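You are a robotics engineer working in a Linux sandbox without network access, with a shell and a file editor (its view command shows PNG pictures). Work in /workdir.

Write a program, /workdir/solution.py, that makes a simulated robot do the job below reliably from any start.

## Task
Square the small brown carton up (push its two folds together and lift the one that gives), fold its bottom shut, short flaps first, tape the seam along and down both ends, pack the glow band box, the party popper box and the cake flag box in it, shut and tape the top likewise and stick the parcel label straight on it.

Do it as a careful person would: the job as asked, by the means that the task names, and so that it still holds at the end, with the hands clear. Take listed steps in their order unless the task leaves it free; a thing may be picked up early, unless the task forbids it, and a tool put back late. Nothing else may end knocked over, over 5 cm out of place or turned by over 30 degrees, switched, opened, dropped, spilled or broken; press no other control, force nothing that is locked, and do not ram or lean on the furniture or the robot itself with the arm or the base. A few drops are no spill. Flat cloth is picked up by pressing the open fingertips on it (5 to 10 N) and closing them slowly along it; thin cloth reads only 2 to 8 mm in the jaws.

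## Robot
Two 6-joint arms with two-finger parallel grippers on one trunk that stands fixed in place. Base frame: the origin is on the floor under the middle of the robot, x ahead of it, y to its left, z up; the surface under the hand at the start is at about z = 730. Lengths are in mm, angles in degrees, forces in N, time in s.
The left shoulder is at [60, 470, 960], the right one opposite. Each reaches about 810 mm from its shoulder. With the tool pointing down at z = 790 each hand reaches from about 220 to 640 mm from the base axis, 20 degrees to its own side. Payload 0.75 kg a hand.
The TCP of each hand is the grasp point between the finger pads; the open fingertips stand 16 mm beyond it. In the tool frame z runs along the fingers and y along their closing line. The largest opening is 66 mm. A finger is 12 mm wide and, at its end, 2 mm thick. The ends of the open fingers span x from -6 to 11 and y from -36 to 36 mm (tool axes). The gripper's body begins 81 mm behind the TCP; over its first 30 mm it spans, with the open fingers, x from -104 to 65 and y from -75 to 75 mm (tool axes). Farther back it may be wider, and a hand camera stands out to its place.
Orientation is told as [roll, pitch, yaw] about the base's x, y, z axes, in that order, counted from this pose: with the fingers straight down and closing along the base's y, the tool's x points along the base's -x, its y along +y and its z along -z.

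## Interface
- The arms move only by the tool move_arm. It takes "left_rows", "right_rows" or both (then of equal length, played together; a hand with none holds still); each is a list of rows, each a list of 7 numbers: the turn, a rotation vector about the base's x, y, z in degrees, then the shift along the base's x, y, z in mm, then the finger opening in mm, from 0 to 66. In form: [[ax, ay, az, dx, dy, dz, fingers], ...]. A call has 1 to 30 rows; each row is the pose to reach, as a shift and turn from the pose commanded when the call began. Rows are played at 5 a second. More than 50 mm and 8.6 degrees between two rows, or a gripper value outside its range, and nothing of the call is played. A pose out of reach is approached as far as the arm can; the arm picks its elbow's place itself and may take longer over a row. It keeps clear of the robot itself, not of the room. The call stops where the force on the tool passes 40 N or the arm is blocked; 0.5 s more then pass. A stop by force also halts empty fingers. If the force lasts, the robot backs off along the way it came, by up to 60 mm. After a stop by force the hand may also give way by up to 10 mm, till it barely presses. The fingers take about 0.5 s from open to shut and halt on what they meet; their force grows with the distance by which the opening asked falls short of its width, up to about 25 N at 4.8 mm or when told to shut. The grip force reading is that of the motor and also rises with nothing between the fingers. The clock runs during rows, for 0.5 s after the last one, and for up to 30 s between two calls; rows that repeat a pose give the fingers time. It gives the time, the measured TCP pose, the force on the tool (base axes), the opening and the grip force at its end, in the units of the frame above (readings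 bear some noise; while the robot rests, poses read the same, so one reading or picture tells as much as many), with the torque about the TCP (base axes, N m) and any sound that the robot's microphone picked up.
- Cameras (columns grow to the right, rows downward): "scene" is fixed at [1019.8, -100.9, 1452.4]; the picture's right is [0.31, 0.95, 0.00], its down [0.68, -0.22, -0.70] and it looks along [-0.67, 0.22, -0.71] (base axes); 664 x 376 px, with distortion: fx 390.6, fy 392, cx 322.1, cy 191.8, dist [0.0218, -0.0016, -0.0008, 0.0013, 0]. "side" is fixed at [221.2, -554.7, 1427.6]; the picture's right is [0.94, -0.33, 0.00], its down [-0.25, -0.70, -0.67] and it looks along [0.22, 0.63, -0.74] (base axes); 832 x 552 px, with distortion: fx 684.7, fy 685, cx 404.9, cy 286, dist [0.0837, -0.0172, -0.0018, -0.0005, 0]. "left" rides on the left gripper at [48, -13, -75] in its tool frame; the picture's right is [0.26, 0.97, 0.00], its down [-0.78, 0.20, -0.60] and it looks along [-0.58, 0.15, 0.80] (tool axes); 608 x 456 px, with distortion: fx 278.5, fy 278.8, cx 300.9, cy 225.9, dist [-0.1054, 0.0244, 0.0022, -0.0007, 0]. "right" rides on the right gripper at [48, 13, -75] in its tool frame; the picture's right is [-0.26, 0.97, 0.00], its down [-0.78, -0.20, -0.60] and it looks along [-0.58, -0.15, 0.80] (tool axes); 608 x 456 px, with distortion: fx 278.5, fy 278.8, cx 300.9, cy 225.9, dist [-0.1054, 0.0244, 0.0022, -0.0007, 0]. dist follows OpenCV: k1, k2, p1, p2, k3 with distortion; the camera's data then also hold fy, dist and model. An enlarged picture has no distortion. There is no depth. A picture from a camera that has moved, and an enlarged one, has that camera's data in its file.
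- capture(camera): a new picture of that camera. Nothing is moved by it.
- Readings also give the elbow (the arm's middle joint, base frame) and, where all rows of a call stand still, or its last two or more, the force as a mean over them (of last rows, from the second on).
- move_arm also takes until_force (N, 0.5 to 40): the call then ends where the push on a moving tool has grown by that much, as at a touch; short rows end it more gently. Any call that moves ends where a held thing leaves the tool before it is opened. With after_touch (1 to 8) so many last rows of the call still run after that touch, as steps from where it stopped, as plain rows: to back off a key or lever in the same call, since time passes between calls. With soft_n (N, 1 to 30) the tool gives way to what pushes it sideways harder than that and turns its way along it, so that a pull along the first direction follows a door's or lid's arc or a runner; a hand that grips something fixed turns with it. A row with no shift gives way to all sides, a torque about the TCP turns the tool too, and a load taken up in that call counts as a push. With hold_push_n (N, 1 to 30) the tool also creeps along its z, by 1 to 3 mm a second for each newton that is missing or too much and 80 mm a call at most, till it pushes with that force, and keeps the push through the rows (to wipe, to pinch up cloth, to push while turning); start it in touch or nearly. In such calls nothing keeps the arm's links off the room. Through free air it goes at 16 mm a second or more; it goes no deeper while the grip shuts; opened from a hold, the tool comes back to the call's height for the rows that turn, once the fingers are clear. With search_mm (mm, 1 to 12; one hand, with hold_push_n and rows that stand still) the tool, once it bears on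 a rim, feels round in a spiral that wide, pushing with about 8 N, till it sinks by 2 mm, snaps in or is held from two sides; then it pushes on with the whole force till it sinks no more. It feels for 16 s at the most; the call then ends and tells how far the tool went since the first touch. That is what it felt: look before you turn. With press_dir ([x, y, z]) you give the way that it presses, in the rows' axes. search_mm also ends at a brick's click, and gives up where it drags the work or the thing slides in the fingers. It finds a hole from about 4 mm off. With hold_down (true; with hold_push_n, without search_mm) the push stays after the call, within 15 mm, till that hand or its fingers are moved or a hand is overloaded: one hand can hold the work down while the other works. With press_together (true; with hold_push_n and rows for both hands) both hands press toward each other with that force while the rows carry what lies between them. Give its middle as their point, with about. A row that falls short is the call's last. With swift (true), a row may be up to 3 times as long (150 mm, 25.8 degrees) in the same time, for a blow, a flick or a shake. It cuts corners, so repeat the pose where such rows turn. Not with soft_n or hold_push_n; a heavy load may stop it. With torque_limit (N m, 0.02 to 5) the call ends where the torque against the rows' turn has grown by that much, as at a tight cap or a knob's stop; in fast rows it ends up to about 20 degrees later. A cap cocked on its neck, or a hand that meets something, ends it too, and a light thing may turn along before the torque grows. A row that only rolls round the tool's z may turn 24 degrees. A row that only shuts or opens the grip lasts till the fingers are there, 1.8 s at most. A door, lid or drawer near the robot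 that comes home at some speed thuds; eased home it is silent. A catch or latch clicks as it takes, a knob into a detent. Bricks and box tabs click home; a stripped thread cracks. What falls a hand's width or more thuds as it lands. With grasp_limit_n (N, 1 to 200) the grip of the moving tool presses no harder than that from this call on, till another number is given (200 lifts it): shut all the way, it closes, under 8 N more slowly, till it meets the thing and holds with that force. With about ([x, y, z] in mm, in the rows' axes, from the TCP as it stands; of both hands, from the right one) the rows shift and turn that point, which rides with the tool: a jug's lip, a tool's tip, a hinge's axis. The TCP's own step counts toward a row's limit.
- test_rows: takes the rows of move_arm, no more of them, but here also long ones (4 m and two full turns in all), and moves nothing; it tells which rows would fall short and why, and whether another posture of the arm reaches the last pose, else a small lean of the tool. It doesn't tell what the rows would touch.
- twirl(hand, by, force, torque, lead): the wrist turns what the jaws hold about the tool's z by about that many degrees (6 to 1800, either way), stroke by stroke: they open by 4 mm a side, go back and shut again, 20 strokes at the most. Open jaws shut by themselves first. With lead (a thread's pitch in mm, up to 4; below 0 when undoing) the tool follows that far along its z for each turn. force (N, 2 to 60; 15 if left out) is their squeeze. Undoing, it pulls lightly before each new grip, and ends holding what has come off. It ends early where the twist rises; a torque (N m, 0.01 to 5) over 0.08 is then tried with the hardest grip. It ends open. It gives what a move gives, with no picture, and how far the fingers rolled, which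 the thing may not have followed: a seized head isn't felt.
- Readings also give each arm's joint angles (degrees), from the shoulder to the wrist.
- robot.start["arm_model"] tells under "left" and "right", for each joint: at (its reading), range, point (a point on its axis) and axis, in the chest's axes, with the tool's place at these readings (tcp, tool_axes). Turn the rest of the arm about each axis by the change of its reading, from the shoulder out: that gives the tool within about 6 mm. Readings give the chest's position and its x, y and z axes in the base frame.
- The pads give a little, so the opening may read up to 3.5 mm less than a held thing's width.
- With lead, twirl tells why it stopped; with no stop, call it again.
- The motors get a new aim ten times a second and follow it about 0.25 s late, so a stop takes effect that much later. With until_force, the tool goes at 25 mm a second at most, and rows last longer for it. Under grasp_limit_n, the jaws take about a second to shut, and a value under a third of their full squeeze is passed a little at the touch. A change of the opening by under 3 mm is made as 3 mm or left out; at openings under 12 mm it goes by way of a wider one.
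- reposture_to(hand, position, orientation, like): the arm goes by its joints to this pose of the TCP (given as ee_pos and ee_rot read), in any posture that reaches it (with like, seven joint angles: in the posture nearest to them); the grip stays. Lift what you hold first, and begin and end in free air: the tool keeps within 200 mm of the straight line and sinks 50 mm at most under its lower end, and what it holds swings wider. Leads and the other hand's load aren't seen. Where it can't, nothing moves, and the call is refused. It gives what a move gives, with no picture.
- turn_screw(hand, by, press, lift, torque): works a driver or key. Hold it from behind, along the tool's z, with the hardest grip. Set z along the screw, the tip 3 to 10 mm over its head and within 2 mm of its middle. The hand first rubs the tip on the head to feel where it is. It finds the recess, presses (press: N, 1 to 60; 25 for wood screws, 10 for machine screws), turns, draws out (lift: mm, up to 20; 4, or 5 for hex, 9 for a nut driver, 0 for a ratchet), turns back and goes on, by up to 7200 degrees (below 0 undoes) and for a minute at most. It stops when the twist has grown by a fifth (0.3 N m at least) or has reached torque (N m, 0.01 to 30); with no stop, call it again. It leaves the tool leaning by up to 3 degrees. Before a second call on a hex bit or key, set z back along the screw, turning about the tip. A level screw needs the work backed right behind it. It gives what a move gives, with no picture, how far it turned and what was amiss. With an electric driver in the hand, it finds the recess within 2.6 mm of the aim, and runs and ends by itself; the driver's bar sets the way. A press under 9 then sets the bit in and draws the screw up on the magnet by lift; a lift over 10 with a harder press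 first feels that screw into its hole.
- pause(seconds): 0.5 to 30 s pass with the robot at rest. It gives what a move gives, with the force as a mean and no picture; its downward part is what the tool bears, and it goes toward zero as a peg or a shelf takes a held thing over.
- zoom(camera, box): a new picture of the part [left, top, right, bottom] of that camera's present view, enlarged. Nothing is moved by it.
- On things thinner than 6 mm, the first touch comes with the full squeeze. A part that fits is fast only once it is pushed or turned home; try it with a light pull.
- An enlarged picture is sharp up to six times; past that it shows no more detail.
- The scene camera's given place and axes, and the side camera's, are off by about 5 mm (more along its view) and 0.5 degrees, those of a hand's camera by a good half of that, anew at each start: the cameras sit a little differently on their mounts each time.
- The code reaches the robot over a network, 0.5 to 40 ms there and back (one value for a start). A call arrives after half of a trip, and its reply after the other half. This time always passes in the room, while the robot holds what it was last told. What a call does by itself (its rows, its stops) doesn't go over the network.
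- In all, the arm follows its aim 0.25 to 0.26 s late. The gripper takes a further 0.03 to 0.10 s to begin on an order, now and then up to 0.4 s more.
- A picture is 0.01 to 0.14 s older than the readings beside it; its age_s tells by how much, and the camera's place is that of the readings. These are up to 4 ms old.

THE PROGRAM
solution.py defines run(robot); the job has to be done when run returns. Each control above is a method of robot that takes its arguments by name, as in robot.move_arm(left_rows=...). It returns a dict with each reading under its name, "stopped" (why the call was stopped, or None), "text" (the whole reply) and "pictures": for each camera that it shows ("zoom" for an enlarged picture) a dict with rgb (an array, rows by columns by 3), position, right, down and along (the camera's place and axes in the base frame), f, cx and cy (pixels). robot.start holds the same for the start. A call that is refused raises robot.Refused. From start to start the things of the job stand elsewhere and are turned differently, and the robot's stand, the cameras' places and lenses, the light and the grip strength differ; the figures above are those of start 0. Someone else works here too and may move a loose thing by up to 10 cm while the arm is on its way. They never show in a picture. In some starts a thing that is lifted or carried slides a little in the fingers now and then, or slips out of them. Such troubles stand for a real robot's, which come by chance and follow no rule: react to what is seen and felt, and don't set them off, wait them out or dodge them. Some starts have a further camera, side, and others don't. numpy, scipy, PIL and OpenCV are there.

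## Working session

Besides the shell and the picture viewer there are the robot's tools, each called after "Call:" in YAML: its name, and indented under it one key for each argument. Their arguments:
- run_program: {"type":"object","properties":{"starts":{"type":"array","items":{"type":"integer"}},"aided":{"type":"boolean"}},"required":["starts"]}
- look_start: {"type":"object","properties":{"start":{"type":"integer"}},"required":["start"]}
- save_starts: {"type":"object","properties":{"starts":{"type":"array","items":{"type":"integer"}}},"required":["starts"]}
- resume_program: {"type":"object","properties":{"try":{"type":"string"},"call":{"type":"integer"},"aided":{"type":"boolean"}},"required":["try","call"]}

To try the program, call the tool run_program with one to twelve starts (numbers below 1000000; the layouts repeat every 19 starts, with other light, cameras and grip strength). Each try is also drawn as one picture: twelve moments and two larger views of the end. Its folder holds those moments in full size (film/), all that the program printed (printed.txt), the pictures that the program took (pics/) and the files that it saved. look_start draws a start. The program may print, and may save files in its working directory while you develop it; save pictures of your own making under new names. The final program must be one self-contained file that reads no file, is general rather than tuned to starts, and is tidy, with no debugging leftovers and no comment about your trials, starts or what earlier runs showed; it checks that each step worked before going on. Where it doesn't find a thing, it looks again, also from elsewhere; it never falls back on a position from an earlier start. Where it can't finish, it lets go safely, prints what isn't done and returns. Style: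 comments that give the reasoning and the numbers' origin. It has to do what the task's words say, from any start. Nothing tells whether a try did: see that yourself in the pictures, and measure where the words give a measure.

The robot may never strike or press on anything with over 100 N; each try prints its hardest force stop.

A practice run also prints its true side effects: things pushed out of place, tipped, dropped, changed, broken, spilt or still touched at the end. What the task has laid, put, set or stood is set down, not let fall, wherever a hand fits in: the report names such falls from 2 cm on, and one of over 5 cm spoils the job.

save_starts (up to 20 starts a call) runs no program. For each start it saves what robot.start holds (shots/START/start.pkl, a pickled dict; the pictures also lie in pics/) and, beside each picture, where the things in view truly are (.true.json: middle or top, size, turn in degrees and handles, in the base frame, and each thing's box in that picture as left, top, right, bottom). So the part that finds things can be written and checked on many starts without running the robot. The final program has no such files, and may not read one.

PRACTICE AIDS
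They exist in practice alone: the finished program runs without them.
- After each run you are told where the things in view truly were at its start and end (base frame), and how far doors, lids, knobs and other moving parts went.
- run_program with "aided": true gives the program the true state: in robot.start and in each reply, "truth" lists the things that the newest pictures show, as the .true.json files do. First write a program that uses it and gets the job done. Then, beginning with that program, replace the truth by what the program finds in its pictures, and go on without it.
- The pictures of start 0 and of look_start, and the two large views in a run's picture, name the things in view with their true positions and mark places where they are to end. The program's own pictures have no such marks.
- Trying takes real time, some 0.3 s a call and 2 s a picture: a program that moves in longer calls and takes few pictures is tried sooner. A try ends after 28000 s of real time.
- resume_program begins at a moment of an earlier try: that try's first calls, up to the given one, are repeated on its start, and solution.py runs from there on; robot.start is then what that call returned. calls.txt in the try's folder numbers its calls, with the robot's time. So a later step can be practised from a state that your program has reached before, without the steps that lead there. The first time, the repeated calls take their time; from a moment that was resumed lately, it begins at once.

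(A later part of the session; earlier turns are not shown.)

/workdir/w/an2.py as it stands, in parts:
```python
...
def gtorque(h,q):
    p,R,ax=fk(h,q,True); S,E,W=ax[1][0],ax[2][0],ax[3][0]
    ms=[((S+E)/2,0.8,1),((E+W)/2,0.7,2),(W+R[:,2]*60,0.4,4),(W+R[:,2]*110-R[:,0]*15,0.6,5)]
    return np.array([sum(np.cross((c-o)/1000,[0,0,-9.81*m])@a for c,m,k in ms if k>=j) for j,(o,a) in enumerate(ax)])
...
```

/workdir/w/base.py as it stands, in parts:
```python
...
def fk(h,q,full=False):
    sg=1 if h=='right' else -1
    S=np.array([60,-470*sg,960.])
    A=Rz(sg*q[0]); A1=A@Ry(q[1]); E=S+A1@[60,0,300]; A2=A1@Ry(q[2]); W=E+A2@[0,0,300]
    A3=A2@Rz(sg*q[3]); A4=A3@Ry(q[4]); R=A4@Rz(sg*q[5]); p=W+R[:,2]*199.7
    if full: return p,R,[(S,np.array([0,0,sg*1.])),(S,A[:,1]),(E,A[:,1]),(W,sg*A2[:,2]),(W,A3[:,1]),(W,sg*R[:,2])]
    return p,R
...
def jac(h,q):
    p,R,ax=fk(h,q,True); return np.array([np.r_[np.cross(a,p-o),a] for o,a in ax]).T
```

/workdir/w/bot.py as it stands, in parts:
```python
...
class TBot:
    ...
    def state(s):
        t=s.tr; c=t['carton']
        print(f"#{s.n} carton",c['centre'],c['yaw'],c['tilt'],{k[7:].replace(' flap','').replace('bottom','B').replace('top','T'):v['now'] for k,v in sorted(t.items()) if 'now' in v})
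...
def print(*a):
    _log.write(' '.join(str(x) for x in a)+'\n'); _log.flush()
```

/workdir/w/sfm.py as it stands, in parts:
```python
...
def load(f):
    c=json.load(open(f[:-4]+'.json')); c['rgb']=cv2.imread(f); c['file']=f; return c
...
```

Call:
run_program:
  starts: [0,7]
  aided: true

```text
start 0: the program ran to its end; ended at 129 s after 62 calls; force stops 0; side effects: none; picture: runs/011_start0/film.png
truly, at the start (base frame, mm): small brown carton middle [415.0, 80.0, 732.0], turned -111.0 degrees; glow band box middle [407.0, -246.0, 757.0], turned -5.0 degrees; small brown carton inside top [373.0, 96.0, 808.0], turned -111.0 degrees; party popper box middle [438.0, 362.0, 760.0], turned -93.0 degrees; cake flag box middle [353.0, 366.0, 755.0], turned -93.0 degrees; parcel label middle [553.0, 355.0, 814.0], turned -93.0 degrees; small brown carton back wall middle [361.0, -60.0, 741.0], turned to 178.0 degrees (shut 90.0, open 0.0); small brown carton right wall middle [348.0, -93.0, 734.0], turned to 2.0 degrees (shut 90.0, open 0.0); small brown carton back bottom flap middle [278.0, -28.0, 741.0], turned to 0.0 degrees (shut 90.0, open 0.0); small brown carton back top flap middle [444.0, -92.0, 741.0], turned to 0.0 degrees (shut 90.0, open 0.0); small brown carton right bottom flap middle [269.0, -62.0, 734.0], turned to -0.0 degrees (shut 90.0, open 0.0); small brown carton right top flap middle [427.0, -124.0, 734.0], turned to -0.0 degrees (shut 90.0, open 0.0); order board middle [478.0, 360.0, 734.0], turned -93.0 degrees; label feeder middle [579.0, 354.0, 776.0], turned -93.0 degrees; yellow birthday t-shirt middle [400.0, 619.0, 758.0], its own corners (two of the hem, then the upper outer ends) [[337.0,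 637.0, 732.0], [366.0, 550.0, 732.0], [396.0, 523.0, 731.0], [356.0, 701.0, 731.0]], the middle of its top edge [500.0, 598.0, 732.0], 20% lying open; small brown carton front bottom flap middle [332.0, 112.0, 732.0], turned to 0.0 degrees (shut 90.0, open 0.0)
truly, at the end (base frame, mm): small brown carton middle [415.0, 80.0, 732.0], turned -111.0 degrees; glow band box middle [407.0, -246.0, 757.0], turned -5.0 degrees; small brown carton inside top [373.0, 96.0, 808.0], turned -111.0 degrees; party popper box middle [438.0, 362.0, 760.0], turned -93.0 degrees; cake flag box middle [353.0, 366.0, 755.0], turned -93.0 degrees; parcel label middle [553.0, 355.0, 814.0], turned -93.0 degrees; order board middle [478.0, 360.0, 734.0], turned -93.0 degrees; label feeder middle [579.0, 354.0, 776.0], turned -93.0 degrees; red tape gun middle [454.0, -370.0, 768.0], turned -5.0 degrees; small brown carton left bottom flap middle [348.0, 143.0, 738.0], turned to 0.0 degrees (shut 90.0, open 0.0); tape gun board middle [459.0, -341.0, 734.0], turned -95.0 degrees; small brown carton left wall middle [428.0, 112.0, 738.0], turned to 2.0 degrees (shut 90.0, open 0.0); small brown carton front bottom flap middle [332.0, 112.0, 732.0], turned to 0.0 degrees (shut 90.0, open 0.0); small brown carton left top flap middle [507.0, 82.0, 738.0], turned to 0.0 degrees (shut 90.0, open 0.0); small brown carton front top flap middle [498.0, 48.0, 732.0], turned to 0.0 degrees (shut 90.0, open 0.0); small brown carton right top flap middle [427.0, -124.0, 734.0], turned to -0.0 degrees (shut 90.0, open 0.0)
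truly, parts that move: small brown carton back wall turns from 90 (shut) to 0 (open) degrees: 178 at the start, 178 to 178 on the way, 178 at the end; small brown carton right wall turns from 90 (shut) to 0 (open) degrees: 2 at the start, 2 to 2 on the way, 2 at the end; small brown carton back bottom flap turns from 90 (shut) to 0 (open) degrees: 0 at the start, 0 to 0 on the way, 0 at the end; small brown carton back top flap turns from 90 (shut) to 0 (open) degrees: 0 at the start, 0 to 0 on the way, 0 at the end; small brown carton right bottom flap turns from 90 (shut) to 0 (open) degrees: -0 at the start, -0 to -0 on the way, -0 at the end; small brown carton right top flap turns from 90 (shut) to 0 (open) degrees: -0 at the start, -0 to -0 on the way, -0 at the end; small brown carton front bottom flap turns from 90 (shut) to 0 (open) degrees: 0 at the start, 0 to 0 on the way, 0 at the end; small brown carton left bottom flap turns from 90 (shut) to 0 (open) degrees: 0 at the start, 0 to 0 on the way, 0 at the end

start 7: the program ran to its end; ended at 131 s after 62 calls; force stops 0; side effects: none; picture: runs/011_start7/film.png
truly, at the start (base frame, mm): small brown carton middle [380.0, 105.0, 732.0], turned -90.0 degrees; glow band box middle [350.0, -225.0, 757.0], turned 0.0 degrees; small brown carton inside top [335.0, 105.0, 808.0], turned -90.0 degrees; party popper box middle [360.0, 335.0, 760.0], turned -90.0 degrees; cake flag box middle [275.0, 335.0, 755.0], turned -90.0 degrees; parcel label middle [475.0, 335.0, 814.0], turned -90.0 degrees; small brown carton back bottom flap middle [291.0, -45.0, 741.0], turned to 0.0 degrees (shut 90.0, open 0.0); small brown carton right bottom flap middle [295.0, -80.0, 734.0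], turned to -0.0 degrees (shut 90.0, open 0.0); small brown carton back wall middle [380.0, -45.0, 741.0], turned to 178.0 degrees (shut 90.0, open 0.0); small brown carton front bottom flap middle [291.0, 105.0, 732.0], turned to 0.0 degrees (shut 90.0, open 0.0); small brown carton left bottom flap middle [295.0, 140.0, 738.0], turned to 0.0 degrees (shut 90.0, open 0.0); small brown carton right wall middle [380.0, -80.0, 734.0], turned to 2.0 degrees (shut 90.0, open 0.0); small brown carton left wall middle [380.0, 140.0, 738.0], turned to 2.0 degrees (shut 90.0, open 0.0); small brown carton back top flap middle [469.0, -45.0, 741.0], turned to 0.0 degrees (shut 90.0, open 0.0); order board middle [400.0, 335.0, 734.0], turned -90.0 degrees; small brown carton right top flap middle [465.0, -80.0, 734.0], turned to -0.0 degrees (shut 90.0, open 0.0)
truly, at the end (base frame, mm): small brown carton middle [380.0, 105.0, 732.0], turned -90.0 degrees; glow band box middle [350.0, -225.0, 757.0], turned 0.0 degrees; small brown carton inside top [335.0, 105.0, 808.0], turned -90.0 degrees; party popper box middle [360.0, 335.0, 760.0], turned -90.0 degrees; cake flag box middle [275.0, 335.0, 755.0], turned -90.0 degrees; parcel label middle [475.0, 335.0, 814.0], turned -90.0 degrees; label feeder middle [501.0, 335.0, 776.0], turned -90.0 degrees; order board middle [400.0, 335.0, 734.0], turned -90.0 degrees; red tape gun middle [408.0, -345.0, 768.0], turned 0.0 degrees; tape gun board middle [410.0, -315.0, 734.0], turned -90.0 degrees; small brown carton left top flap middle [465.0, 140.0, 738.0], turned to 0.0 degrees (shut 90.0, open 0.0); small brown carton left wall middle [380.0, 140.0, 738.0], turned to 2.0 degrees (shut 90.0, open 0.0); small brown carton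 front top flap middle [469.0, 105.0, 732.0], turned to 0.0 degrees (shut 90.0, open 0.0); small brown carton left bottom flap middle [295.0, 140.0, 738.0], turned to 0.0 degrees (shut 90.0, open 0.0); small brown carton front bottom flap middle [291.0, 105.0, 732.0], turned to 0.0 degrees (shut 90.0, open 0.0); yellow birthday t-shirt middle [350.0, 619.0, 758.0], its own corners (two of the hem, then the upper outer ends) [[287.0, 637.0, 732.0], [316.0, 550.0, 732.0], [346.0, 523.0, 731.0], [306.0, 701.0, 731.0]], the middle of its top edge [450.0, 598.0, 732.0], 20% lying open
truly, parts that move: small brown carton back bottom flap turns from 90 (shut) to 0 (open) degrees: 0 at the start, 0 to 0 on the way, 0 at the end; small brown carton right bottom flap turns from 90 (shut) to 0 (open) degrees: -0 at the start, -0 to -0 on the way, -0 at the end; small brown carton back wall turns from 90 (shut) to 0 (open) degrees: 178 at the start, 178 to 178 on the way, 178 at the end; small brown carton front bottom flap turns from 90 (shut) to 0 (open) degrees: 0 at the start, 0 to 0 on the way, 0 at the end; small brown carton left bottom flap turns from 90 (shut) to 0 (open) degrees: 0 at the start, 0 to 0 on the way, 0 at the end; small brown carton right wall turns from 90 (shut) to 0 (open) degrees: 2 at the start, 2 to 2 on the way, 2 at the end; small brown carton left wall turns from 90 (shut) to 0 (open) degrees: 2 at the start, 2 to 2 on the way, 2 at the end; small brown carton back top flap turns from 90 (shut) to 0 (open) degrees: 0 at the start, 0 to 0 on the way, 0 at the end
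```

```bash
cd /workdir; cat > w/an3.py <<'E'
exec(open('w/base.py').read())
import glob, matplotlib
E
cat > w/an3.py <<'E'
exec(open('w/base.py').read())
import glob
np.set_printoptions(linewidth=200,suppress=True,precision=2)
exec(open('w/an2.py').read().split('def gtorque')[1].split('D={}')[0].join(['def gtorque','']))
img=np.full((4*220,6*300,3),255,np.uint8); row=0
for d in sorted(glob.glob('runs/*'))[-2:]:
    log=pickle.load(open(d+'/state.pkl','rb'))['log']
    for h in('right','left'):
        L=[l for l in log if l[0]==h]
        e=np.array([l[3]-l[2][-1] for l in L]); g=np.array([gtorque(h,l[3]) for l in L]); dq=np.array([l[2][-1]-l[2][max(0,len(l[2])-3)] for l in L])
        print(d,h)
        for j in range(6):
            m=np.abs(dq[:,j])>1.2; A=np.c_[np.ones(len(e)),np.sign(dq[:,j]),g[:,j]][m]; c=np.linalg.lstsq(A,e[m,j],rcond=None)[0]
            print('  ',j,m.sum(),c,'rms %.2f'%np.std(A@c-e[m,j]),'g',g[:,j].min().round(1),g[:,j].max().round(1))
            for a,b_,s in zip(dq[:,j],e[:,j],g[:,j]): cv2.circle(img,(int(j*300+150+np.clip(a,-7,7)*20),int(row*220+110-b_*55)),2,(0,0,0),-1)
            cv2.line(img,(j*300,row*220+110),(j*300+290,row*220+110),(255,0,0)); cv2.line(img,(j*300+150,row*220),(j*300+150,row*220+210),(255,0,0))
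        row+=1
cv2.imwrite('w/m1.png',img)
E
python3 w/an3.py
```

```text
runs/011_start0 right
   0 32 [ 0.01 -0.23  0.  ] rms 0.11 g 0.0 0.0
   1 30 [ 0.31 -0.82  0.1 ] rms 0.17 g 2.9 7.7
   2 40 [ 0.58 -0.55 -0.04] rms 0.20 g 3.4 4.4
   3 23 [-0.07 -0.33  0.15] rms 0.23 g -0.3 0.3
   4 40 [-0.19 -0.33  0.82] rms 0.15 g 0.1 0.6
   5 44 [-0.02 -0.26  2.3 ] rms 0.26 g -0.1 0.1
runs/011_start0 left
   0 34 [ 0.01 -0.23  0.  ] rms 0.11 g 0.0 0.0
   1 34 [ 0.25 -0.86  0.12] rms 0.19 g 1.7 7.2
   2 34 [-0.07 -0.45  0.11] rms 0.22 g 3.5 4.3
   3 33 [-0.07 -0.24 -0.23] rms 0.19 g -0.3 0.2
   4 31 [-0.11 -0.32  0.71] rms 0.19 g 0.1 0.6
   5 35 [ 0.04 -0.3  -1.24] rms 0.29 g -0.1 0.1
runs/011_start7 right
   0 32 [-0.01 -0.21  0.  ] rms 0.17 g 0.0 0.0
   1 30 [ 0.4  -0.98  0.08] rms 0.25 g 2.9 7.7
   2 40 [-0.22 -0.55  0.16] rms 0.19 g 3.4 4.4
   3 23 [-0.05 -0.31  0.95] rms 0.27 g -0.3 0.3
   4 40 [ 0.08 -0.27 -0.07] rms 0.21 g 0.1 0.6
   5 44 [-0.06 -0.28 -3.42] rms 0.32 g -0.1 0.1
runs/011_start7 left
   0 34 [-0.03 -0.16  0.  ] rms 0.18 g 0.0 0.0
   1 34 [ 0.04 -0.87  0.16] rms 0.25 g 1.7 7.2
   2 34 [-0.73 -0.45  0.27] rms 0.20 g 3.5 4.3
   3 33 [ 0.11 -0.22  1.35] rms 0.26 g -0.3 0.2
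   4 31 [ 0.25 -0.25 -0.56] rms 0.26 g 0.1 0.6
   5 35 [-0.03 -0.31  2.71] rms 0.31 g -0.1 0.1
```

View /workdir/w/m1.png

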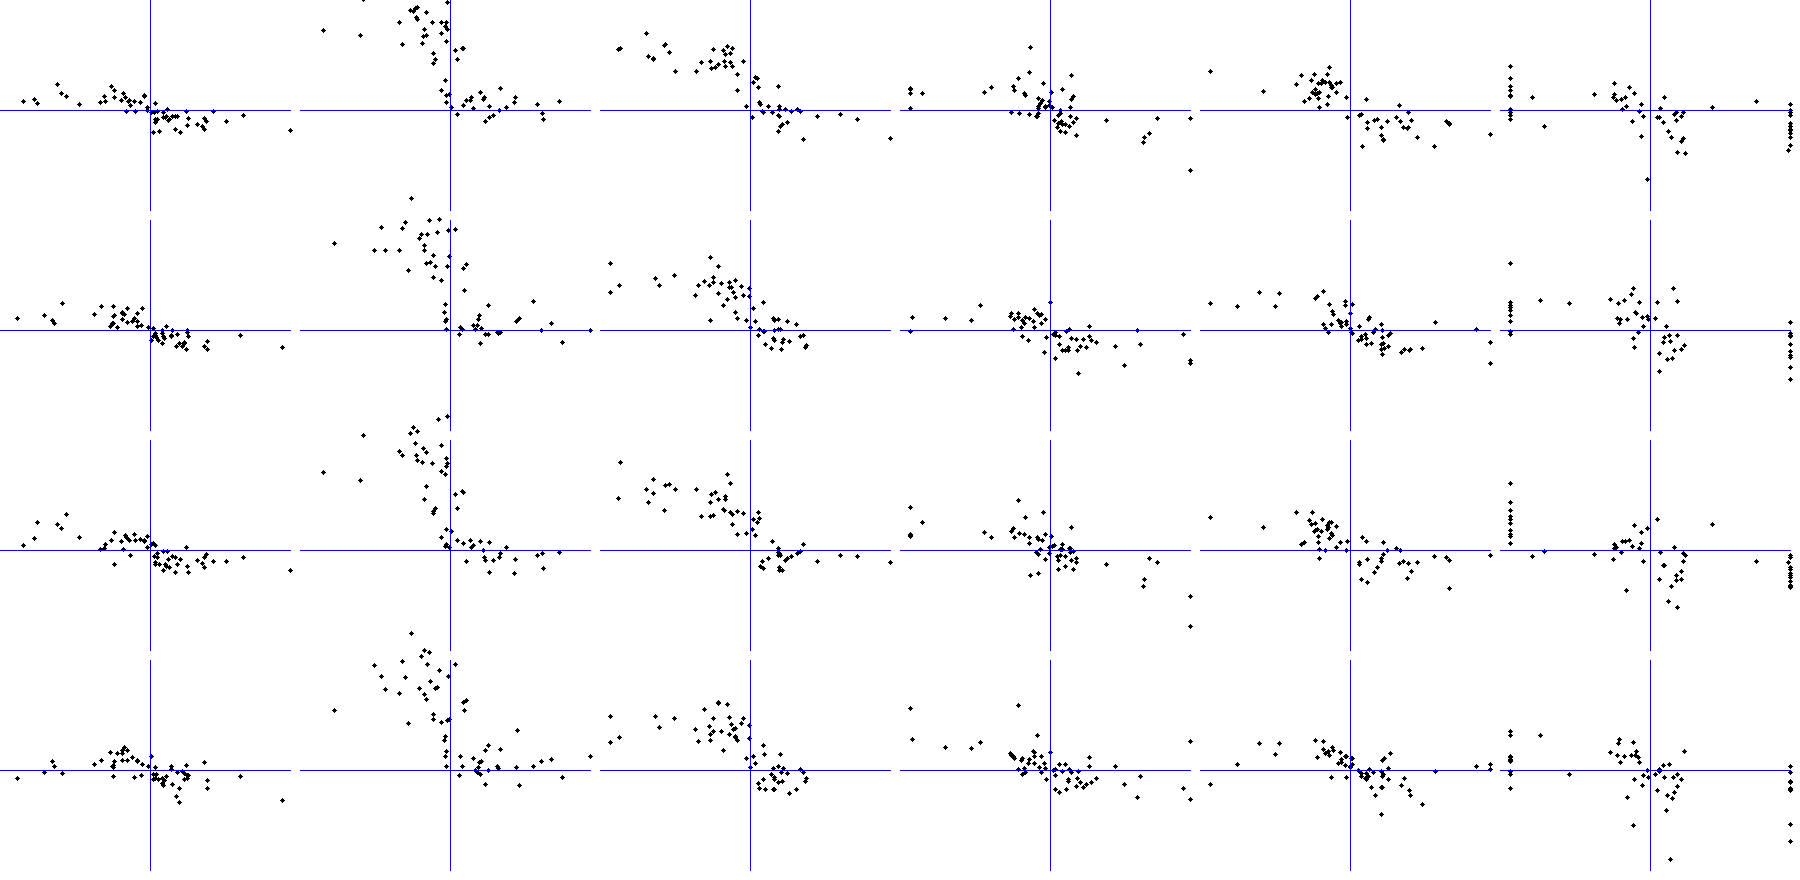

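```bash
cd /workdir; cat > w/an3.py <<'E'
exec(open('w/base.py').read())
import glob
np.set_printoptions(linewidth=200,suppress=True,precision=2)
exec(open('w/an2.py').read().split('def gtorque')[1].split('D={}')[0].join(['def gtorque','']))
L=[l for d in glob.glob('runs/011*') for l in pickle.load(open(d+'/state.pkl','rb'))['log']]
e=np.array([l[3]-l[2][-1] for l in L]); g=np.array([gtorque(l[0],l[3]) for l in L]); dq=np.array([l[2][-1]-l[2][max(0,len(l[2])-3)] for l in L])
tau=np.array([jac(l[0],l[3])[:3].T@l[4]/1000+jac(l[0],l[3])[3:].T@l[5] for l in L])
tauF=np.array([jac(l[0],l[3])[:3].T@l[4]/1000 for l in L])
rad=np.array([[np.hypot(*(ax[k][0]-ax[0][0])[:2]) for k in(2,3)]+[np.hypot(*(p-ax[0][0])[:2])] for p,R,ax in [fk(l[0],l[3],True) for l in L]])
print('g1 vs radii',np.linalg.lstsq(np.c_[rad[:,1]/1000,np.ones(len(g))],g[:,1],rcond=None)[0])
for j in range(6):
    for sg in(1,-1):
        m=sg*dq[:,j]>1.2; A=np.c_[np.ones(len(e)),g[:,j]*(j in(1,2,3,4))][m]; c=np.linalg.lstsq(A,e[m,j],rcond=None)[0]
        print(j,sg,m.sum(),'mean %.2f'%e[m,j].mean(),c,'rms %.2f'%np.std(A@c-e[m,j]),'tau %.2f+-%.2f'%(tau[m,j].mean(),tau[m,j].std()),'tauF %.2f+-%.2f'%(tauF[m,j].mean(),tauF[m,j].std()))
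# pressing test
for d in('runs/010_start0',):
    for l in pickle.load(open(d+'/state.pkl','rb'))['log'][:6]:
        J=jac(l[0],l[3]); print(l[0],l[1],l[3]-l[2][-1],J[:3].T@l[4]/1000+J[3:].T@l[5])
E
python3 w/an3.py
```

```text
g1 vs radii [19.19 -1.22]
0 1 64 mean -0.21 [-0.21  0.  ] rms 0.14 tau -0.19+-0.29 tauF -0.16+-0.29
0 -1 68 mean 0.20 [0.2 0. ] rms 0.16 tau 0.22+-0.30 tauF 0.21+-0.31
1 1 74 mean 0.04 [-0.41  0.08] rms 0.19 tau 0.40+-0.74 tauF 0.45+-0.83
1 -1 54 mean 1.66 [0.93 0.16] rms 0.28 tau 0.54+-0.82 tauF 0.53+-0.87
2 1 68 mean -0.12 [-0.31  0.05] rms 0.18 tau -2.44+-0.63 tauF -2.47+-0.68
2 -1 80 mean 0.89 [-0.17  0.27] rms 0.23 tau 2.91+-0.73 tauF 2.97+-0.81
3 1 52 mean -0.30 [-0.26  0.64] rms 0.30 tau -0.02+-0.16 tauF 0.03+-0.16
3 -1 60 mean 0.30 [0.25 0.67] rms 0.23 tau -0.02+-0.16 tauF -0.07+-0.16
4 1 84 mean -0.22 [-0.3   0.27] rms 0.21 tau 0.46+-1.44 tauF 0.68+-1.43
4 -1 58 mean 0.37 [0.29 0.24] rms 0.22 tau 0.04+-1.27 tauF -0.21+-1.27
5 1 80 mean -0.31 [-0.31  0.  ] rms 0.31 tau -0.02+-0.04 tauF 0.00+-0.00
5 -1 78 mean 0.27 [0.27 0.  ] rms 0.30 tau 0.00+-0.04 tauF 0.00+-0.00
left 3 [ 0.1  -0.02  0.04 -0.58  0.24  0.69] [-0.75 -1.81 -1.38  0.19 -0.11 -0.03]
right 3 [-0.15  0.15 -0.48  0.39  0.74 -0.89] [ 0.03 -1.57 -1.58  0.07 -0.29 -0.05]
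left 4 [ 0.04 -0.15  0.42 -0.42  0.39  0.42] [ 0.37 -2.21  2.77 -0.56  2.69 -0.02]
right 4 [ 0.07  0.04 -0.36 -0.29  0.34 -0.46] [ 0.78 -1.69  0.17 -0.14  0.57 -0.16]
left 6 [-1.66 -0.11  0.38 -0.56  0.63 -0.15] [-4.47 -5.05 -0.18 -0.88  1.07 -0.02]
right 6 [-0.56 -0.33  0.68 -0.52  0.21  1.16] [-1.11 -3.33  5.08 -0.21  1.62  0.26]
```

```bash
cd /workdir && ls && cat w/base.py && cat w/bot.py
```

```text
pics
runs
shots
solution.py
start0
w
import numpy as np, json, cv2, pickle, os, sys
from scipy.spatial.transform import Rotation as Rot
R0=np.diag([-1.,1,-1])
def rpy2R(r): return Rot.from_euler('xyz',r,degrees=True).as_matrix()@R0
def R2rpy(R): return Rot.from_matrix(R@R0).as_euler('xyz',degrees=True)
def rv(R): return Rot.from_matrix(R).as_rotvec(degrees=True)
def Rv(v): return Rot.from_rotvec(np.asarray(v,float),degrees=True).as_matrix()
def unit(v): v=np.asarray(v,float); return v/np.linalg.norm(v)
def frame(z,y=None,x=None):
    z=unit(z)
    if y is not None:
        y=np.asarray(y,float); y=unit(y-z*(y@z)); x=np.cross(y,z)
    else:
        x=np.asarray(x,float); x=unit(x-z*(x@z)); y=np.cross(z,x)
    return np.column_stack([x,y,z])
def F(v,n=1): return np.round(np.asarray(v,float),n).tolist()
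class Bot:
    def __init__(s,robot):
        s.r=robot; s.last=robot.start; s.n=0
        s.cmd={h:[s.pos(h),s.rot(h)] for h in('left','right')}
        s.grip={h:s.last[h+'_width'] for h in('left','right')}
    def pos(s,h): return np.array(s.last[h+'_ee_pos'],float)
    def rot(s,h): return rpy2R(s.last[h+'_ee_rot'])
    def force(s,h): return np.array(s.last[h+'_contact_force'],float)
    def show(s,tag='',hs=('left','right')):
        L=s.last
        for h in hs: print(f"#{s.n} {tag} t={L['clock']} {h[0]} p={L[h+'_ee_pos']} r={L[h+'_ee_rot']} e={F(s.pos(h)-s.cmd[h][0])} F={L[h+'_contact_force']} w={L[h+'_width']} g={L[h+'_gripper_force']} q={F(L[h+'_joint angles'],0)}")
        if L['stopped']: print('   STOP',L['stopped'])
    def path(s,way,step=40,turn=8,**kw):
        """way: list of dicts hand->(p,R,g)"""
        cur={h:(s.cmd[h][0],s.cmd[h][1],s.grip[h]) for h in s.cmd}
        hands=[h for h in cur if any(h in w for w in way)]
        seq=[]
        for w in way:
            nx={h:tuple(c if v is None else v for v,c in zip(w.get(h,(None,)*3),cur[h])) for h in cur}
            n=max([1]+[int(np.ceil(max(np.linalg.norm(np.array(nx[h][0])-cur[h][0])/step,np.linalg.norm(rv(nx[h][1]@cur[h][1].T))/turn))) for h in hands])
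            for i in range(1,n+1):
                t=i/n
                seq.append({h:(cur[h][0]+t*(np.array(nx[h][0])-cur[h][0]),Rv(t*rv(nx[h][1]@cur[h][1].T))@cur[h][1],cur[h][2]+t*(nx[h][2]-cur[h][2])) for h in hands})
            cur={h:(np.array(nx[h][0],float),nx[h][1],nx[h][2]) for h in cur}
        for k in range(0,len(seq),30):
            ch=seq[k:k+30]
            args={h+'_rows':[[*map(float,rv(c[h][1]@s.cmd[h][1].T)),*map(float,c[h][0]-s.cmd[h][0]),float(c[h][2])] for c in ch] for h in hands}
            s.last=s.r.move_arm(**args,**kw); s.n+=1
            for h in hands:
                s.cmd[h]=[ch[-1][h][0],ch[-1][h][1]]; s.grip[h]=ch[-1][h][2]
            if s.last['stopped']:
                for h in hands: s.cmd[h]=[s.pos(h),s.rot(h)]
                return False
        return True
    def go(s,h,p=None,R=None,g=None,**kw): return s.path([{h:(p,R,g)}],**kw)
    def cap(s,c): s.n+=1; s.pic=s.r.capture(camera=c); return s.pic['pictures'][c]
    def zoom(s,c,box): s.n+=1; s.pic=s.r.zoom(camera=c,box=[int(b) for b in box]); return s.pic['pictures']['zoom']
    def truth(s,name,src=None):
        for t in (src or s.last)['truth']:
            if t['name']==name: return t
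def project(cam,P):
    P=np.atleast_2d(P)-np.array(cam['position']); z=P@np.array(cam['along']); x=P@np.array(cam['right'])/z; y=P@np.array(cam['down'])/z
    if 'dist' in cam:
        k1,k2,p1,p2,k3=cam['dist']; r=x*x+y*y; d=1+k1*r+k2*r*r+k3*r**3
        x,y=x*d+2*p1*x*y+p2*(r+2*x*x),y*d+p1*(r+2*y*y)+2*p2*x*y
    return np.column_stack([cam['f']*x+cam['cx'],cam.get('fy',cam['f'])*y+cam['cy']])
def zoom_at(b,c,P,r,cam=None):
    cam=cam or b.r.start['pictures'][c]
    u=project(cam,P)[0]; d=(np.array(P)-cam['position'])@cam['along']; k=r*cam['f']/d
    H,W=cam['rgb'].shape[:2]
    return b.zoom(c,[max(0,u[0]-k),max(0,u[1]-k*H/W),min(W,u[0]+k),min(H,u[1]+k*H/W)])
def look_R(h,eye,target,up):
    """tool pose that puts the hand camera at eye looking at target"""
    sg=1 if h=='left' else -1
    Rc=np.array([[0.26*sg,0.97,0],[-0.78,0.2*sg,-0.6],[-0.58,0.15*sg,0.8]]).T
    U,_,V=np.linalg.svd(Rc); Rc=U@V
    W=frame(np.array(target,float)-eye,y=-np.array(up,float)); R=W@Rc.T
    return np.array(eye)-R@np.array([48,-13*sg,-75]),R
# ---- kinematics
LIM=np.array([[-175,175],[-104,70],[2,178],[-175,175],[-105,126],[-175,175]],float)
def Rx(a): return Rv([a,0,0])
def Ry(a): return Rv([0,a,0])
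def Rz(a): return Rv([0,0,a])
def fk(h,q,full=False):
    sg=1 if h=='right' else -1
    S=np.array([60,-470*sg,960.])
    A=Rz(sg*q[0]); A1=A@Ry(q[1]); E=S+A1@[60,0,300]; A2=A1@Ry(q[2]); W=E+A2@[0,0,300]
    A3=A2@Rz(sg*q[3]); A4=A3@Ry(q[4]); R=A4@Rz(sg*q[5]); p=W+R[:,2]*199.7
    if full: return p,R,[(S,np.array([0,0,sg*1.])),(S,A[:,1]),(E,A[:,1]),(W,sg*A2[:,2]),(W,A3[:,1]),(W,sg*R[:,2])]
    return p,R
def ik(h,p,R,flip=False):
    sg=1 if h=='right' else -1
    W=np.array(p,float)-R[:,2]*199.7-[60,-470*sg,960.]
    a=np.degrees(np.arctan2(W[1],W[0])); r=np.hypot(W[0],W[1]); d=np.linalg.norm(W); L1=np.hypot(60,300)
    c=(d*d-L1*L1-300**2)/(2*L1*300)
    if c>1: return None
    e=np.degrees(np.arccos(c)); up=np.degrees(np.arctan2(r,W[2])-np.arctan2(300*np.sin(np.radians(e)),L1+300*c))
    q1=up-11.31; q2=e+11.31
    M=(Rz(a)@Ry(q1+q2)).T@R
    b=np.degrees(np.arccos(np.clip(M[2,2],-1,1))); u=np.degrees(np.arctan2(M[1,2],M[0,2])); v=np.degrees(np.arctan2(M[2,1],-M[2,0]))
    if flip: b=-b; u=(u+360)%360-180; v=(v+360)%360-180
    return np.array([sg*a,q1,q2,sg*u,b,sg*v])
def okq(q,m=1): return q is not None and bool(np.all(q>LIM[:,0]+m) and np.all(q<LIM[:,1]-m))
def jq(L,h): return np.delete(np.array(L[h+'_joint angles'],float),2)
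def jac(h,q):
    p,R,ax=fk(h,q,True); return np.array([np.r_[np.cross(a,p-o),a] for o,a in ax]).T
CAL0={'right':dict(off=np.array([0.33,0.25,-0.48,-2.8,0.79,-1.61]),dt=np.array([.75,-.17,-1.75]),dr=np.array([-.12,.15,0])),
      'left':dict(off=np.array([-.36,-.09,-.24,1.88,-1.42,-.19]),dt=np.array([2.26,-1.6,-2.97]),dr=np.array([-.07,.25,0]))}
H=('left','right')
def ikn(h,p,R,q0):
    best=None
    for fl in(False,True):
        q=ik(h,p,R,fl)
        if q is None: return None
        for j in(3,5): q[j]=q0[j]+(q[j]-q0[j]+180)%360-180
        if best is None or np.abs(q-q0).sum()<np.abs(best-q0).sum(): best=q
    return best
class Unreach(Exception): pass
class TBot:
    def __init__(s,robot,cal=CAL0,resume=None):
        s.r=robot; s.last=robot.start; s.n=0; s.cal=cal; s.cams=dict(robot.start['pictures']); s.hist={}
        s.qc={h:s.qt(h) for h in H}; s.grip={h:s.last[h+'_width'] for h in H}; s.tr={}; s.mem={}; s.log=[]
        if resume:
            d=pickle.load(open(f'/workdir/runs/{resume[0]}/state.pkl','rb')); s.n=resume[1]; s.qc,s.grip,s.mem=d['hist'][s.n]; s.cams=d['cams']; s.cal=d['cal']; s.hist={k:v for k,v in d['hist'].items() if k<=s.n}
        s.note(robot.start)
    def note(s,r):
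        for t in r.get('truth',[]): s.tr[t['name'].replace('small brown ','')]=t
    def done(s):
        import copy
        s.hist[s.n]=copy.deepcopy((s.qc,s.grip,s.mem)); pickle.dump(dict(hist=s.hist,cams=s.cams,cal=s.cal,log=s.log),open('state.pkl','wb'))
    def qt(s,h):
        q=ikn(h,s.last[h+'_ee_pos'],rpy2R(s.last[h+'_ee_rot']),jq(s.last,h))
        if q is None or np.abs(q-jq(s.last,h)).max()>.5: q=jq(s.last,h)
        return q+s.cal[h]['off']
    def pose(s,h): return fk(h,s.qt(h))
    def cmd(s,h): return fk(h,s.qc[h])
    def force(s,h): return np.array(s.last[h+'_contact_force'],float)
    def show(s,tag='',hs=H):
        L=s.last
        for h in hs:
            p,R=s.pose(h); pc,Rc=s.cmd(h)
            print(f"#{s.n} {tag} {h[0]} p={F(p)} e={F(p-pc)} er={F(rv(R@Rc.T))} F={L[h+'_contact_force']} M={L[h+'_moment']} w={L[h+'_width']} q={[int(v) for v in s.qt(h)]}")
        if L['stopped']: print('   STOP',L['stopped'])
    def jump(s,h,p,R,flip=False):
        q=ik(h,p,R,flip)
        if not okq(q): raise Unreach(f'{h} {p} {q}')
        qr=q-s.cal[h]['off']; P,T=fk(h,qr)
        s.last=s.r.reposture_to(hand=h,position=F(P,2),orientation=F(R2rpy(T),2),like=F(np.insert(qr,2,0))); s.n+=1; s.qc[h]=q; s.done()
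    def path(s,way,step=40,turn=7,**kw):
        cur={h:(*s.cmd(h),s.grip[h]) for h in H}; hands=[h for h in H if any(h in w for w in way)]; seq=[]; q=dict(s.qc)
        for w in way:
            nx={h:tuple(c if v is None else v for v,c in zip(w.get(h,(None,)*3),cur[h])) for h in cur}
            n=max([1]+[int(np.ceil(max(np.linalg.norm(np.array(nx[h][0])-cur[h][0])/step,np.linalg.norm(rv(nx[h][1]@cur[h][1].T))/turn)-1e-6)) for h in hands])
            for i in range(1,n+1):
                t=i/n
                for h in hands:
                    P=cur[h][0]+t*(np.array(nx[h][0])-cur[h][0]); qq=ikn(h,P,Rv(t*rv(nx[h][1]@cur[h][1].T))@cur[h][1],q[h])
                    if qq is None or not okq(qq-s.cal[h]['off']): raise Unreach(f'{h} {F(P)} {qq}')
                    q[h]=qq
                seq.append({h:(q[h],cur[h][2]+t*(nx[h][2]-cur[h][2])) for h in hands})
            cur={h:(np.array(nx[h][0],float),nx[h][1],nx[h][2]) for h in cur}
        for k in range(0,len(seq),30):
            ch=seq[k:k+30]; args={}
            for h in hands:
                p0,R_0=fk(h,s.qc[h]-s.cal[h]['off']); rows=[]
                for c in ch:
                    p,R=fk(h,c[h][0]-s.cal[h]['off']); rows.append([*map(float,rv(R@R_0.T)),*map(float,p-p0),float(c[h][1])])
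                args[h+'_rows']=rows
            s.last=s.r.move_arm(**args,**kw); s.n+=1; s.note(s.last)
            for h in hands: s.log.append((h,s.n,np.array([s.qc[h]]+[c[h][0] for c in ch]),s.qt(h),s.force(h),s.last[h+'_moment'])); s.qc[h],s.grip[h]=ch[-1][h]
            if s.last['stopped']:
                for h in hands: s.qc[h]=s.qt(h)
                s.done(); print('STOPPED',s.last['stopped']); return False
            s.done()
        return True
    def go(s,h,p=None,R=None,g=None,**kw): return s.path([{h:(p,R,g)}],**kw)
    def by(s,h,d,**kw): return s.go(h,s.cmd(h)[0]+d,**kw)
    def wait(s,t): s.last=s.r.pause(seconds=t); s.n+=1; s.note(s.last); s.done()
    def fix(s,c,pic):
        if c in H:
            p,R=np.array(s.last[c+'_ee_pos']),rpy2R(s.last[c+'_ee_rot']); P,T=s.pose(c); k=s.cal[c]; pic=dict(pic)
            pic['position']=P+T@(R.T@(pic['position']-p)+k['dt'])
            for a in('right','down','along'): pic[a]=T@Rv(k['dr'])@R.T@pic[a]
            json.dump({a:(np.asarray(v).tolist()) for a,v in pic.items() if a!='rgb'},open(f'cam{s.n:03d}.json','w'))
        return pic
    def cap(s,c): r=s.r.capture(camera=c); s.n+=1; s.note(r); s.done(); return s.fix(c,r['pictures'][c])
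    def zoom(s,c,box): r=s.r.zoom(camera=c,box=[int(b) for b in box]); s.n+=1; s.note(r); s.done(); return s.fix(c,r['pictures']['zoom'])
    def see(s,c,P,r): return zoom_at(s,c,P,r,s.cams[c])
    def state(s):
        t=s.tr; c=t['carton']
        print(f"#{s.n} carton",c['centre'],c['yaw'],c['tilt'],{k[7:].replace(' flap','').replace('bottom','B').replace('top','T'):v['now'] for k,v in sorted(t.items()) if 'now' in v})
def aim(h,p,tilt,daz=0,roll=0):
    """tool leaning 'tilt' from straight down, away from its shoulder (+daz); roll about own z"""
    az=np.degrees(np.arctan2(p[1]-(470 if h=='left' else -470),p[0]-60))+daz
    return Rz(az)@Ry(-tilt)@R0@Rz(roll)
def lean(az,tilt,roll=0): return Rz(az)@Ry(-tilt)@R0@Rz(roll)
_log=open('log.txt','w') if os.getcwd().startswith('/workdir/runs') else sys.stdout
def print(*a):
    _log.write(' '.join(str(x) for x in a)+'\n'); _log.flush()
```

```bash
cd /workdir && cat w/e6.py && cat w/gunlib.py && cat w/e4.py && cat w/e5.py && ls runs && ls shots/0 shots/0/pics
```

```text
TIP=np.array([0,0,16.])
def tip(P,R): return np.array(P,float)-R@TIP,R
def st(b,tag=''):
    b.cap('scene'); b.state(); b.show(tag)
def run(robot):
    b=TBot(robot); C=np.array([415,80,730.]); az=69; u=Rz(az)[:,0]; Z=np.array([0,0,1.])
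    Rr=lean(az,20); Rl=lean(az+180,35)
    def both(l,r,**k): return b.path([{'left':(*tip(l,Rl),50),'right':(*tip(r,Rr),50)}],**k)
    L=C+110*u; F0=C-260*u
    b.jump('left',*tip(L+20*u+150*Z,Rl)); b.jump('right',*tip(F0-20*u+150*Z,Rr))
    both(L+20*u+40*Z,F0-17*u+40*Z); both(L+20*u+7*Z,F0-17*u+5*Z); st(b,'down')
    both(L+5*u+7*Z,F0-5*u+5*Z); st(b,'near')
    both(L+0*u+7*Z,F0+3*u+5*Z); st(b,'push')
    for a in (5,10,20,35,50,65,80,90):
        P=C-110*u+(140 if a>12 else 146)*(-np.cos(np.radians(a))*u+np.sin(np.radians(a))*Z)+5*Z
        Rr=lean(az,20+min(a,60)*.6)
        both(L+7*Z,P,step=10); st(b,f'a{a}')
    b.by('right',-40*u,step=10); st(b,'back'); b.by('right',-40*u,step=10); b.wait(5); st(b,'back')
ROLLER=np.array([143,-53,0.])
def inhand(beta=48,o=(51.5,-18.5,41)):
    c,s=np.cos(np.radians(beta)),np.sin(np.radians(beta)); return np.array(o,float),np.array([[c,0,s],[0,-1,0],[s,0,-c]]).T
def gunR(az,al):
    d=Rz(az)[:,0]; Z=np.array([0,0,1.]); c,s=np.cos(np.radians(al)),np.sin(np.radians(al)); x=-(c*d+s*Z); y=-s*d+c*Z
    return np.column_stack([x,y,np.cross(x,y)])
def guntool(P,az,al,ih=None):
    o,Q=ih or inhand(); R=gunR(az,al)@Q.T; return np.array(P,float)-R@(o+Q@ROLLER),R
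def roller(b,ih=None):
    o,Q=ih or inhand(); p,R=b.pose('right'); return p+R@(o+Q@ROLLER)
def gun(b,tag):
    b.cap('right'); t=b.tr['red tape gun']; p,R=b.pose('right'); d=R.T@(np.array(t['centre'])-t['handles'][0])
    print(f'#{b.n}',tag,'roller',F(roller(b)),'F',F(b.force('right')),'foot',t['foot_top_z'][0],'c',F(R.T@(t['centre']-p)),'beta',F(np.degrees(np.arctan2(d[2],d[0]))),'yw',F(np.degrees(np.arctan2(-d[1],np.hypot(d[0],d[2])))),b.last['right_width'],[l for l in b.last['text'].split('\n') if 'ound' in l or 'hear' in l])
def gun(b,tag):
    b.cap('right'); t=b.tr['red tape gun']; p,R=b.pose('right'); d=R.T@unit(np.array(t['centre'])-t['handles'][0])
    print(tag,{k:t[k] for k in t if k not in('name','size')},'in hand c',F(R.T@(t['centre']-p)),'h',F(R.T@(t['handles'][0]-p)),'beta',F(np.degrees(np.arctan2(d[2],d[0]))))
def run(robot):
    b=TBot(robot); h='right'; A=Rz(-5); G=np.array([454,-370,768.])
    P=G+A@[-56,-18,-5]; R=A@R0@Rz(-179.9)
    b.jump(h,P+[0,0,150],A@R0@Rz(-90)); b.go(h,None,R); b.go(h,P+[0,0,30],g=50); b.go(h,P); b.show('at',[h])
    b.go(h,g=0); b.go(h); b.show('shut',[h]); gun(b,'shut')
    N=G+A@[150,-18,-29]
    for a in (20,40,55,70):
        b.go(h,N+A@Ry(a)@A.T@(P-N)+[0,0,20],step=15); b.show('up',[h]); gun(b,f'up{a}')
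    b.see('side',b.pose(h)[0]-[0,0,40],260);b.see('scene',b.pose(h)[0]-[0,0,40],260)
    b.by(h,[-60,0,40]); b.wait(3); gun(b,'wait')
    b.go(h,[400,-250,1030],lean(30,0,-90)); b.go(h,None,lean(30,45,0)); b.show('turned',[h]); gun(b,'turned');b.see('side',b.pose(h)[0]-[0,0,40],260); b.see('scene',b.pose(h)[0]-[0,0,40],260)
def run(robot):
    b=TBot(robot,resume=('007_start0',25)); h='right'; az=100; d=Rz(az)[:,0]; ih=inhand(47.5,(53,-13,39))
    P=np.array([380,-140,755.])
    b.go(h,*guntool(P+[0,0,60],az,45,ih)); b.go(h,*guntool(P+[0,0,10],az,45,ih)); gun(b,'above')
    for z in (0,-6,-12,-18): b.go(h,*guntool(P+[0,0,z],az,45,ih)); gun(b,f'z{z}'); print(b.tr['red tape gun'])
    b.see('scene',P+[0,20,20],100);b.see('side',P+[0,20,20],100)
    for s in (20,50,100):
        b.go(h,*guntool(P+[0,0,-18]+s*d,az,45,ih),step=8); gun(b,f's{s}')
    b.see('scene',P+[0,40,30],150)
    b.go(h,*guntool(P+[0,0,40]+100*d,az,45,ih),step=8); gun(b,f'up'); b.see('scene',P+[0,40,30],150); b.state()
002_start4
003_start0
004_start0
005_start0
006_start0
007_start0
008_start0
009_start0
010_start0
011_start0
011_start7
shots/0:
pics
start.pkl

shots/0/pics:
000_left.json
000_left.png
000_left.true.json
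000_right.json
000_right.png
000_right.true.json
000_scene.json
000_scene.png
000_scene.true.json
000_side.json
000_side.png
000_side.true.json
```

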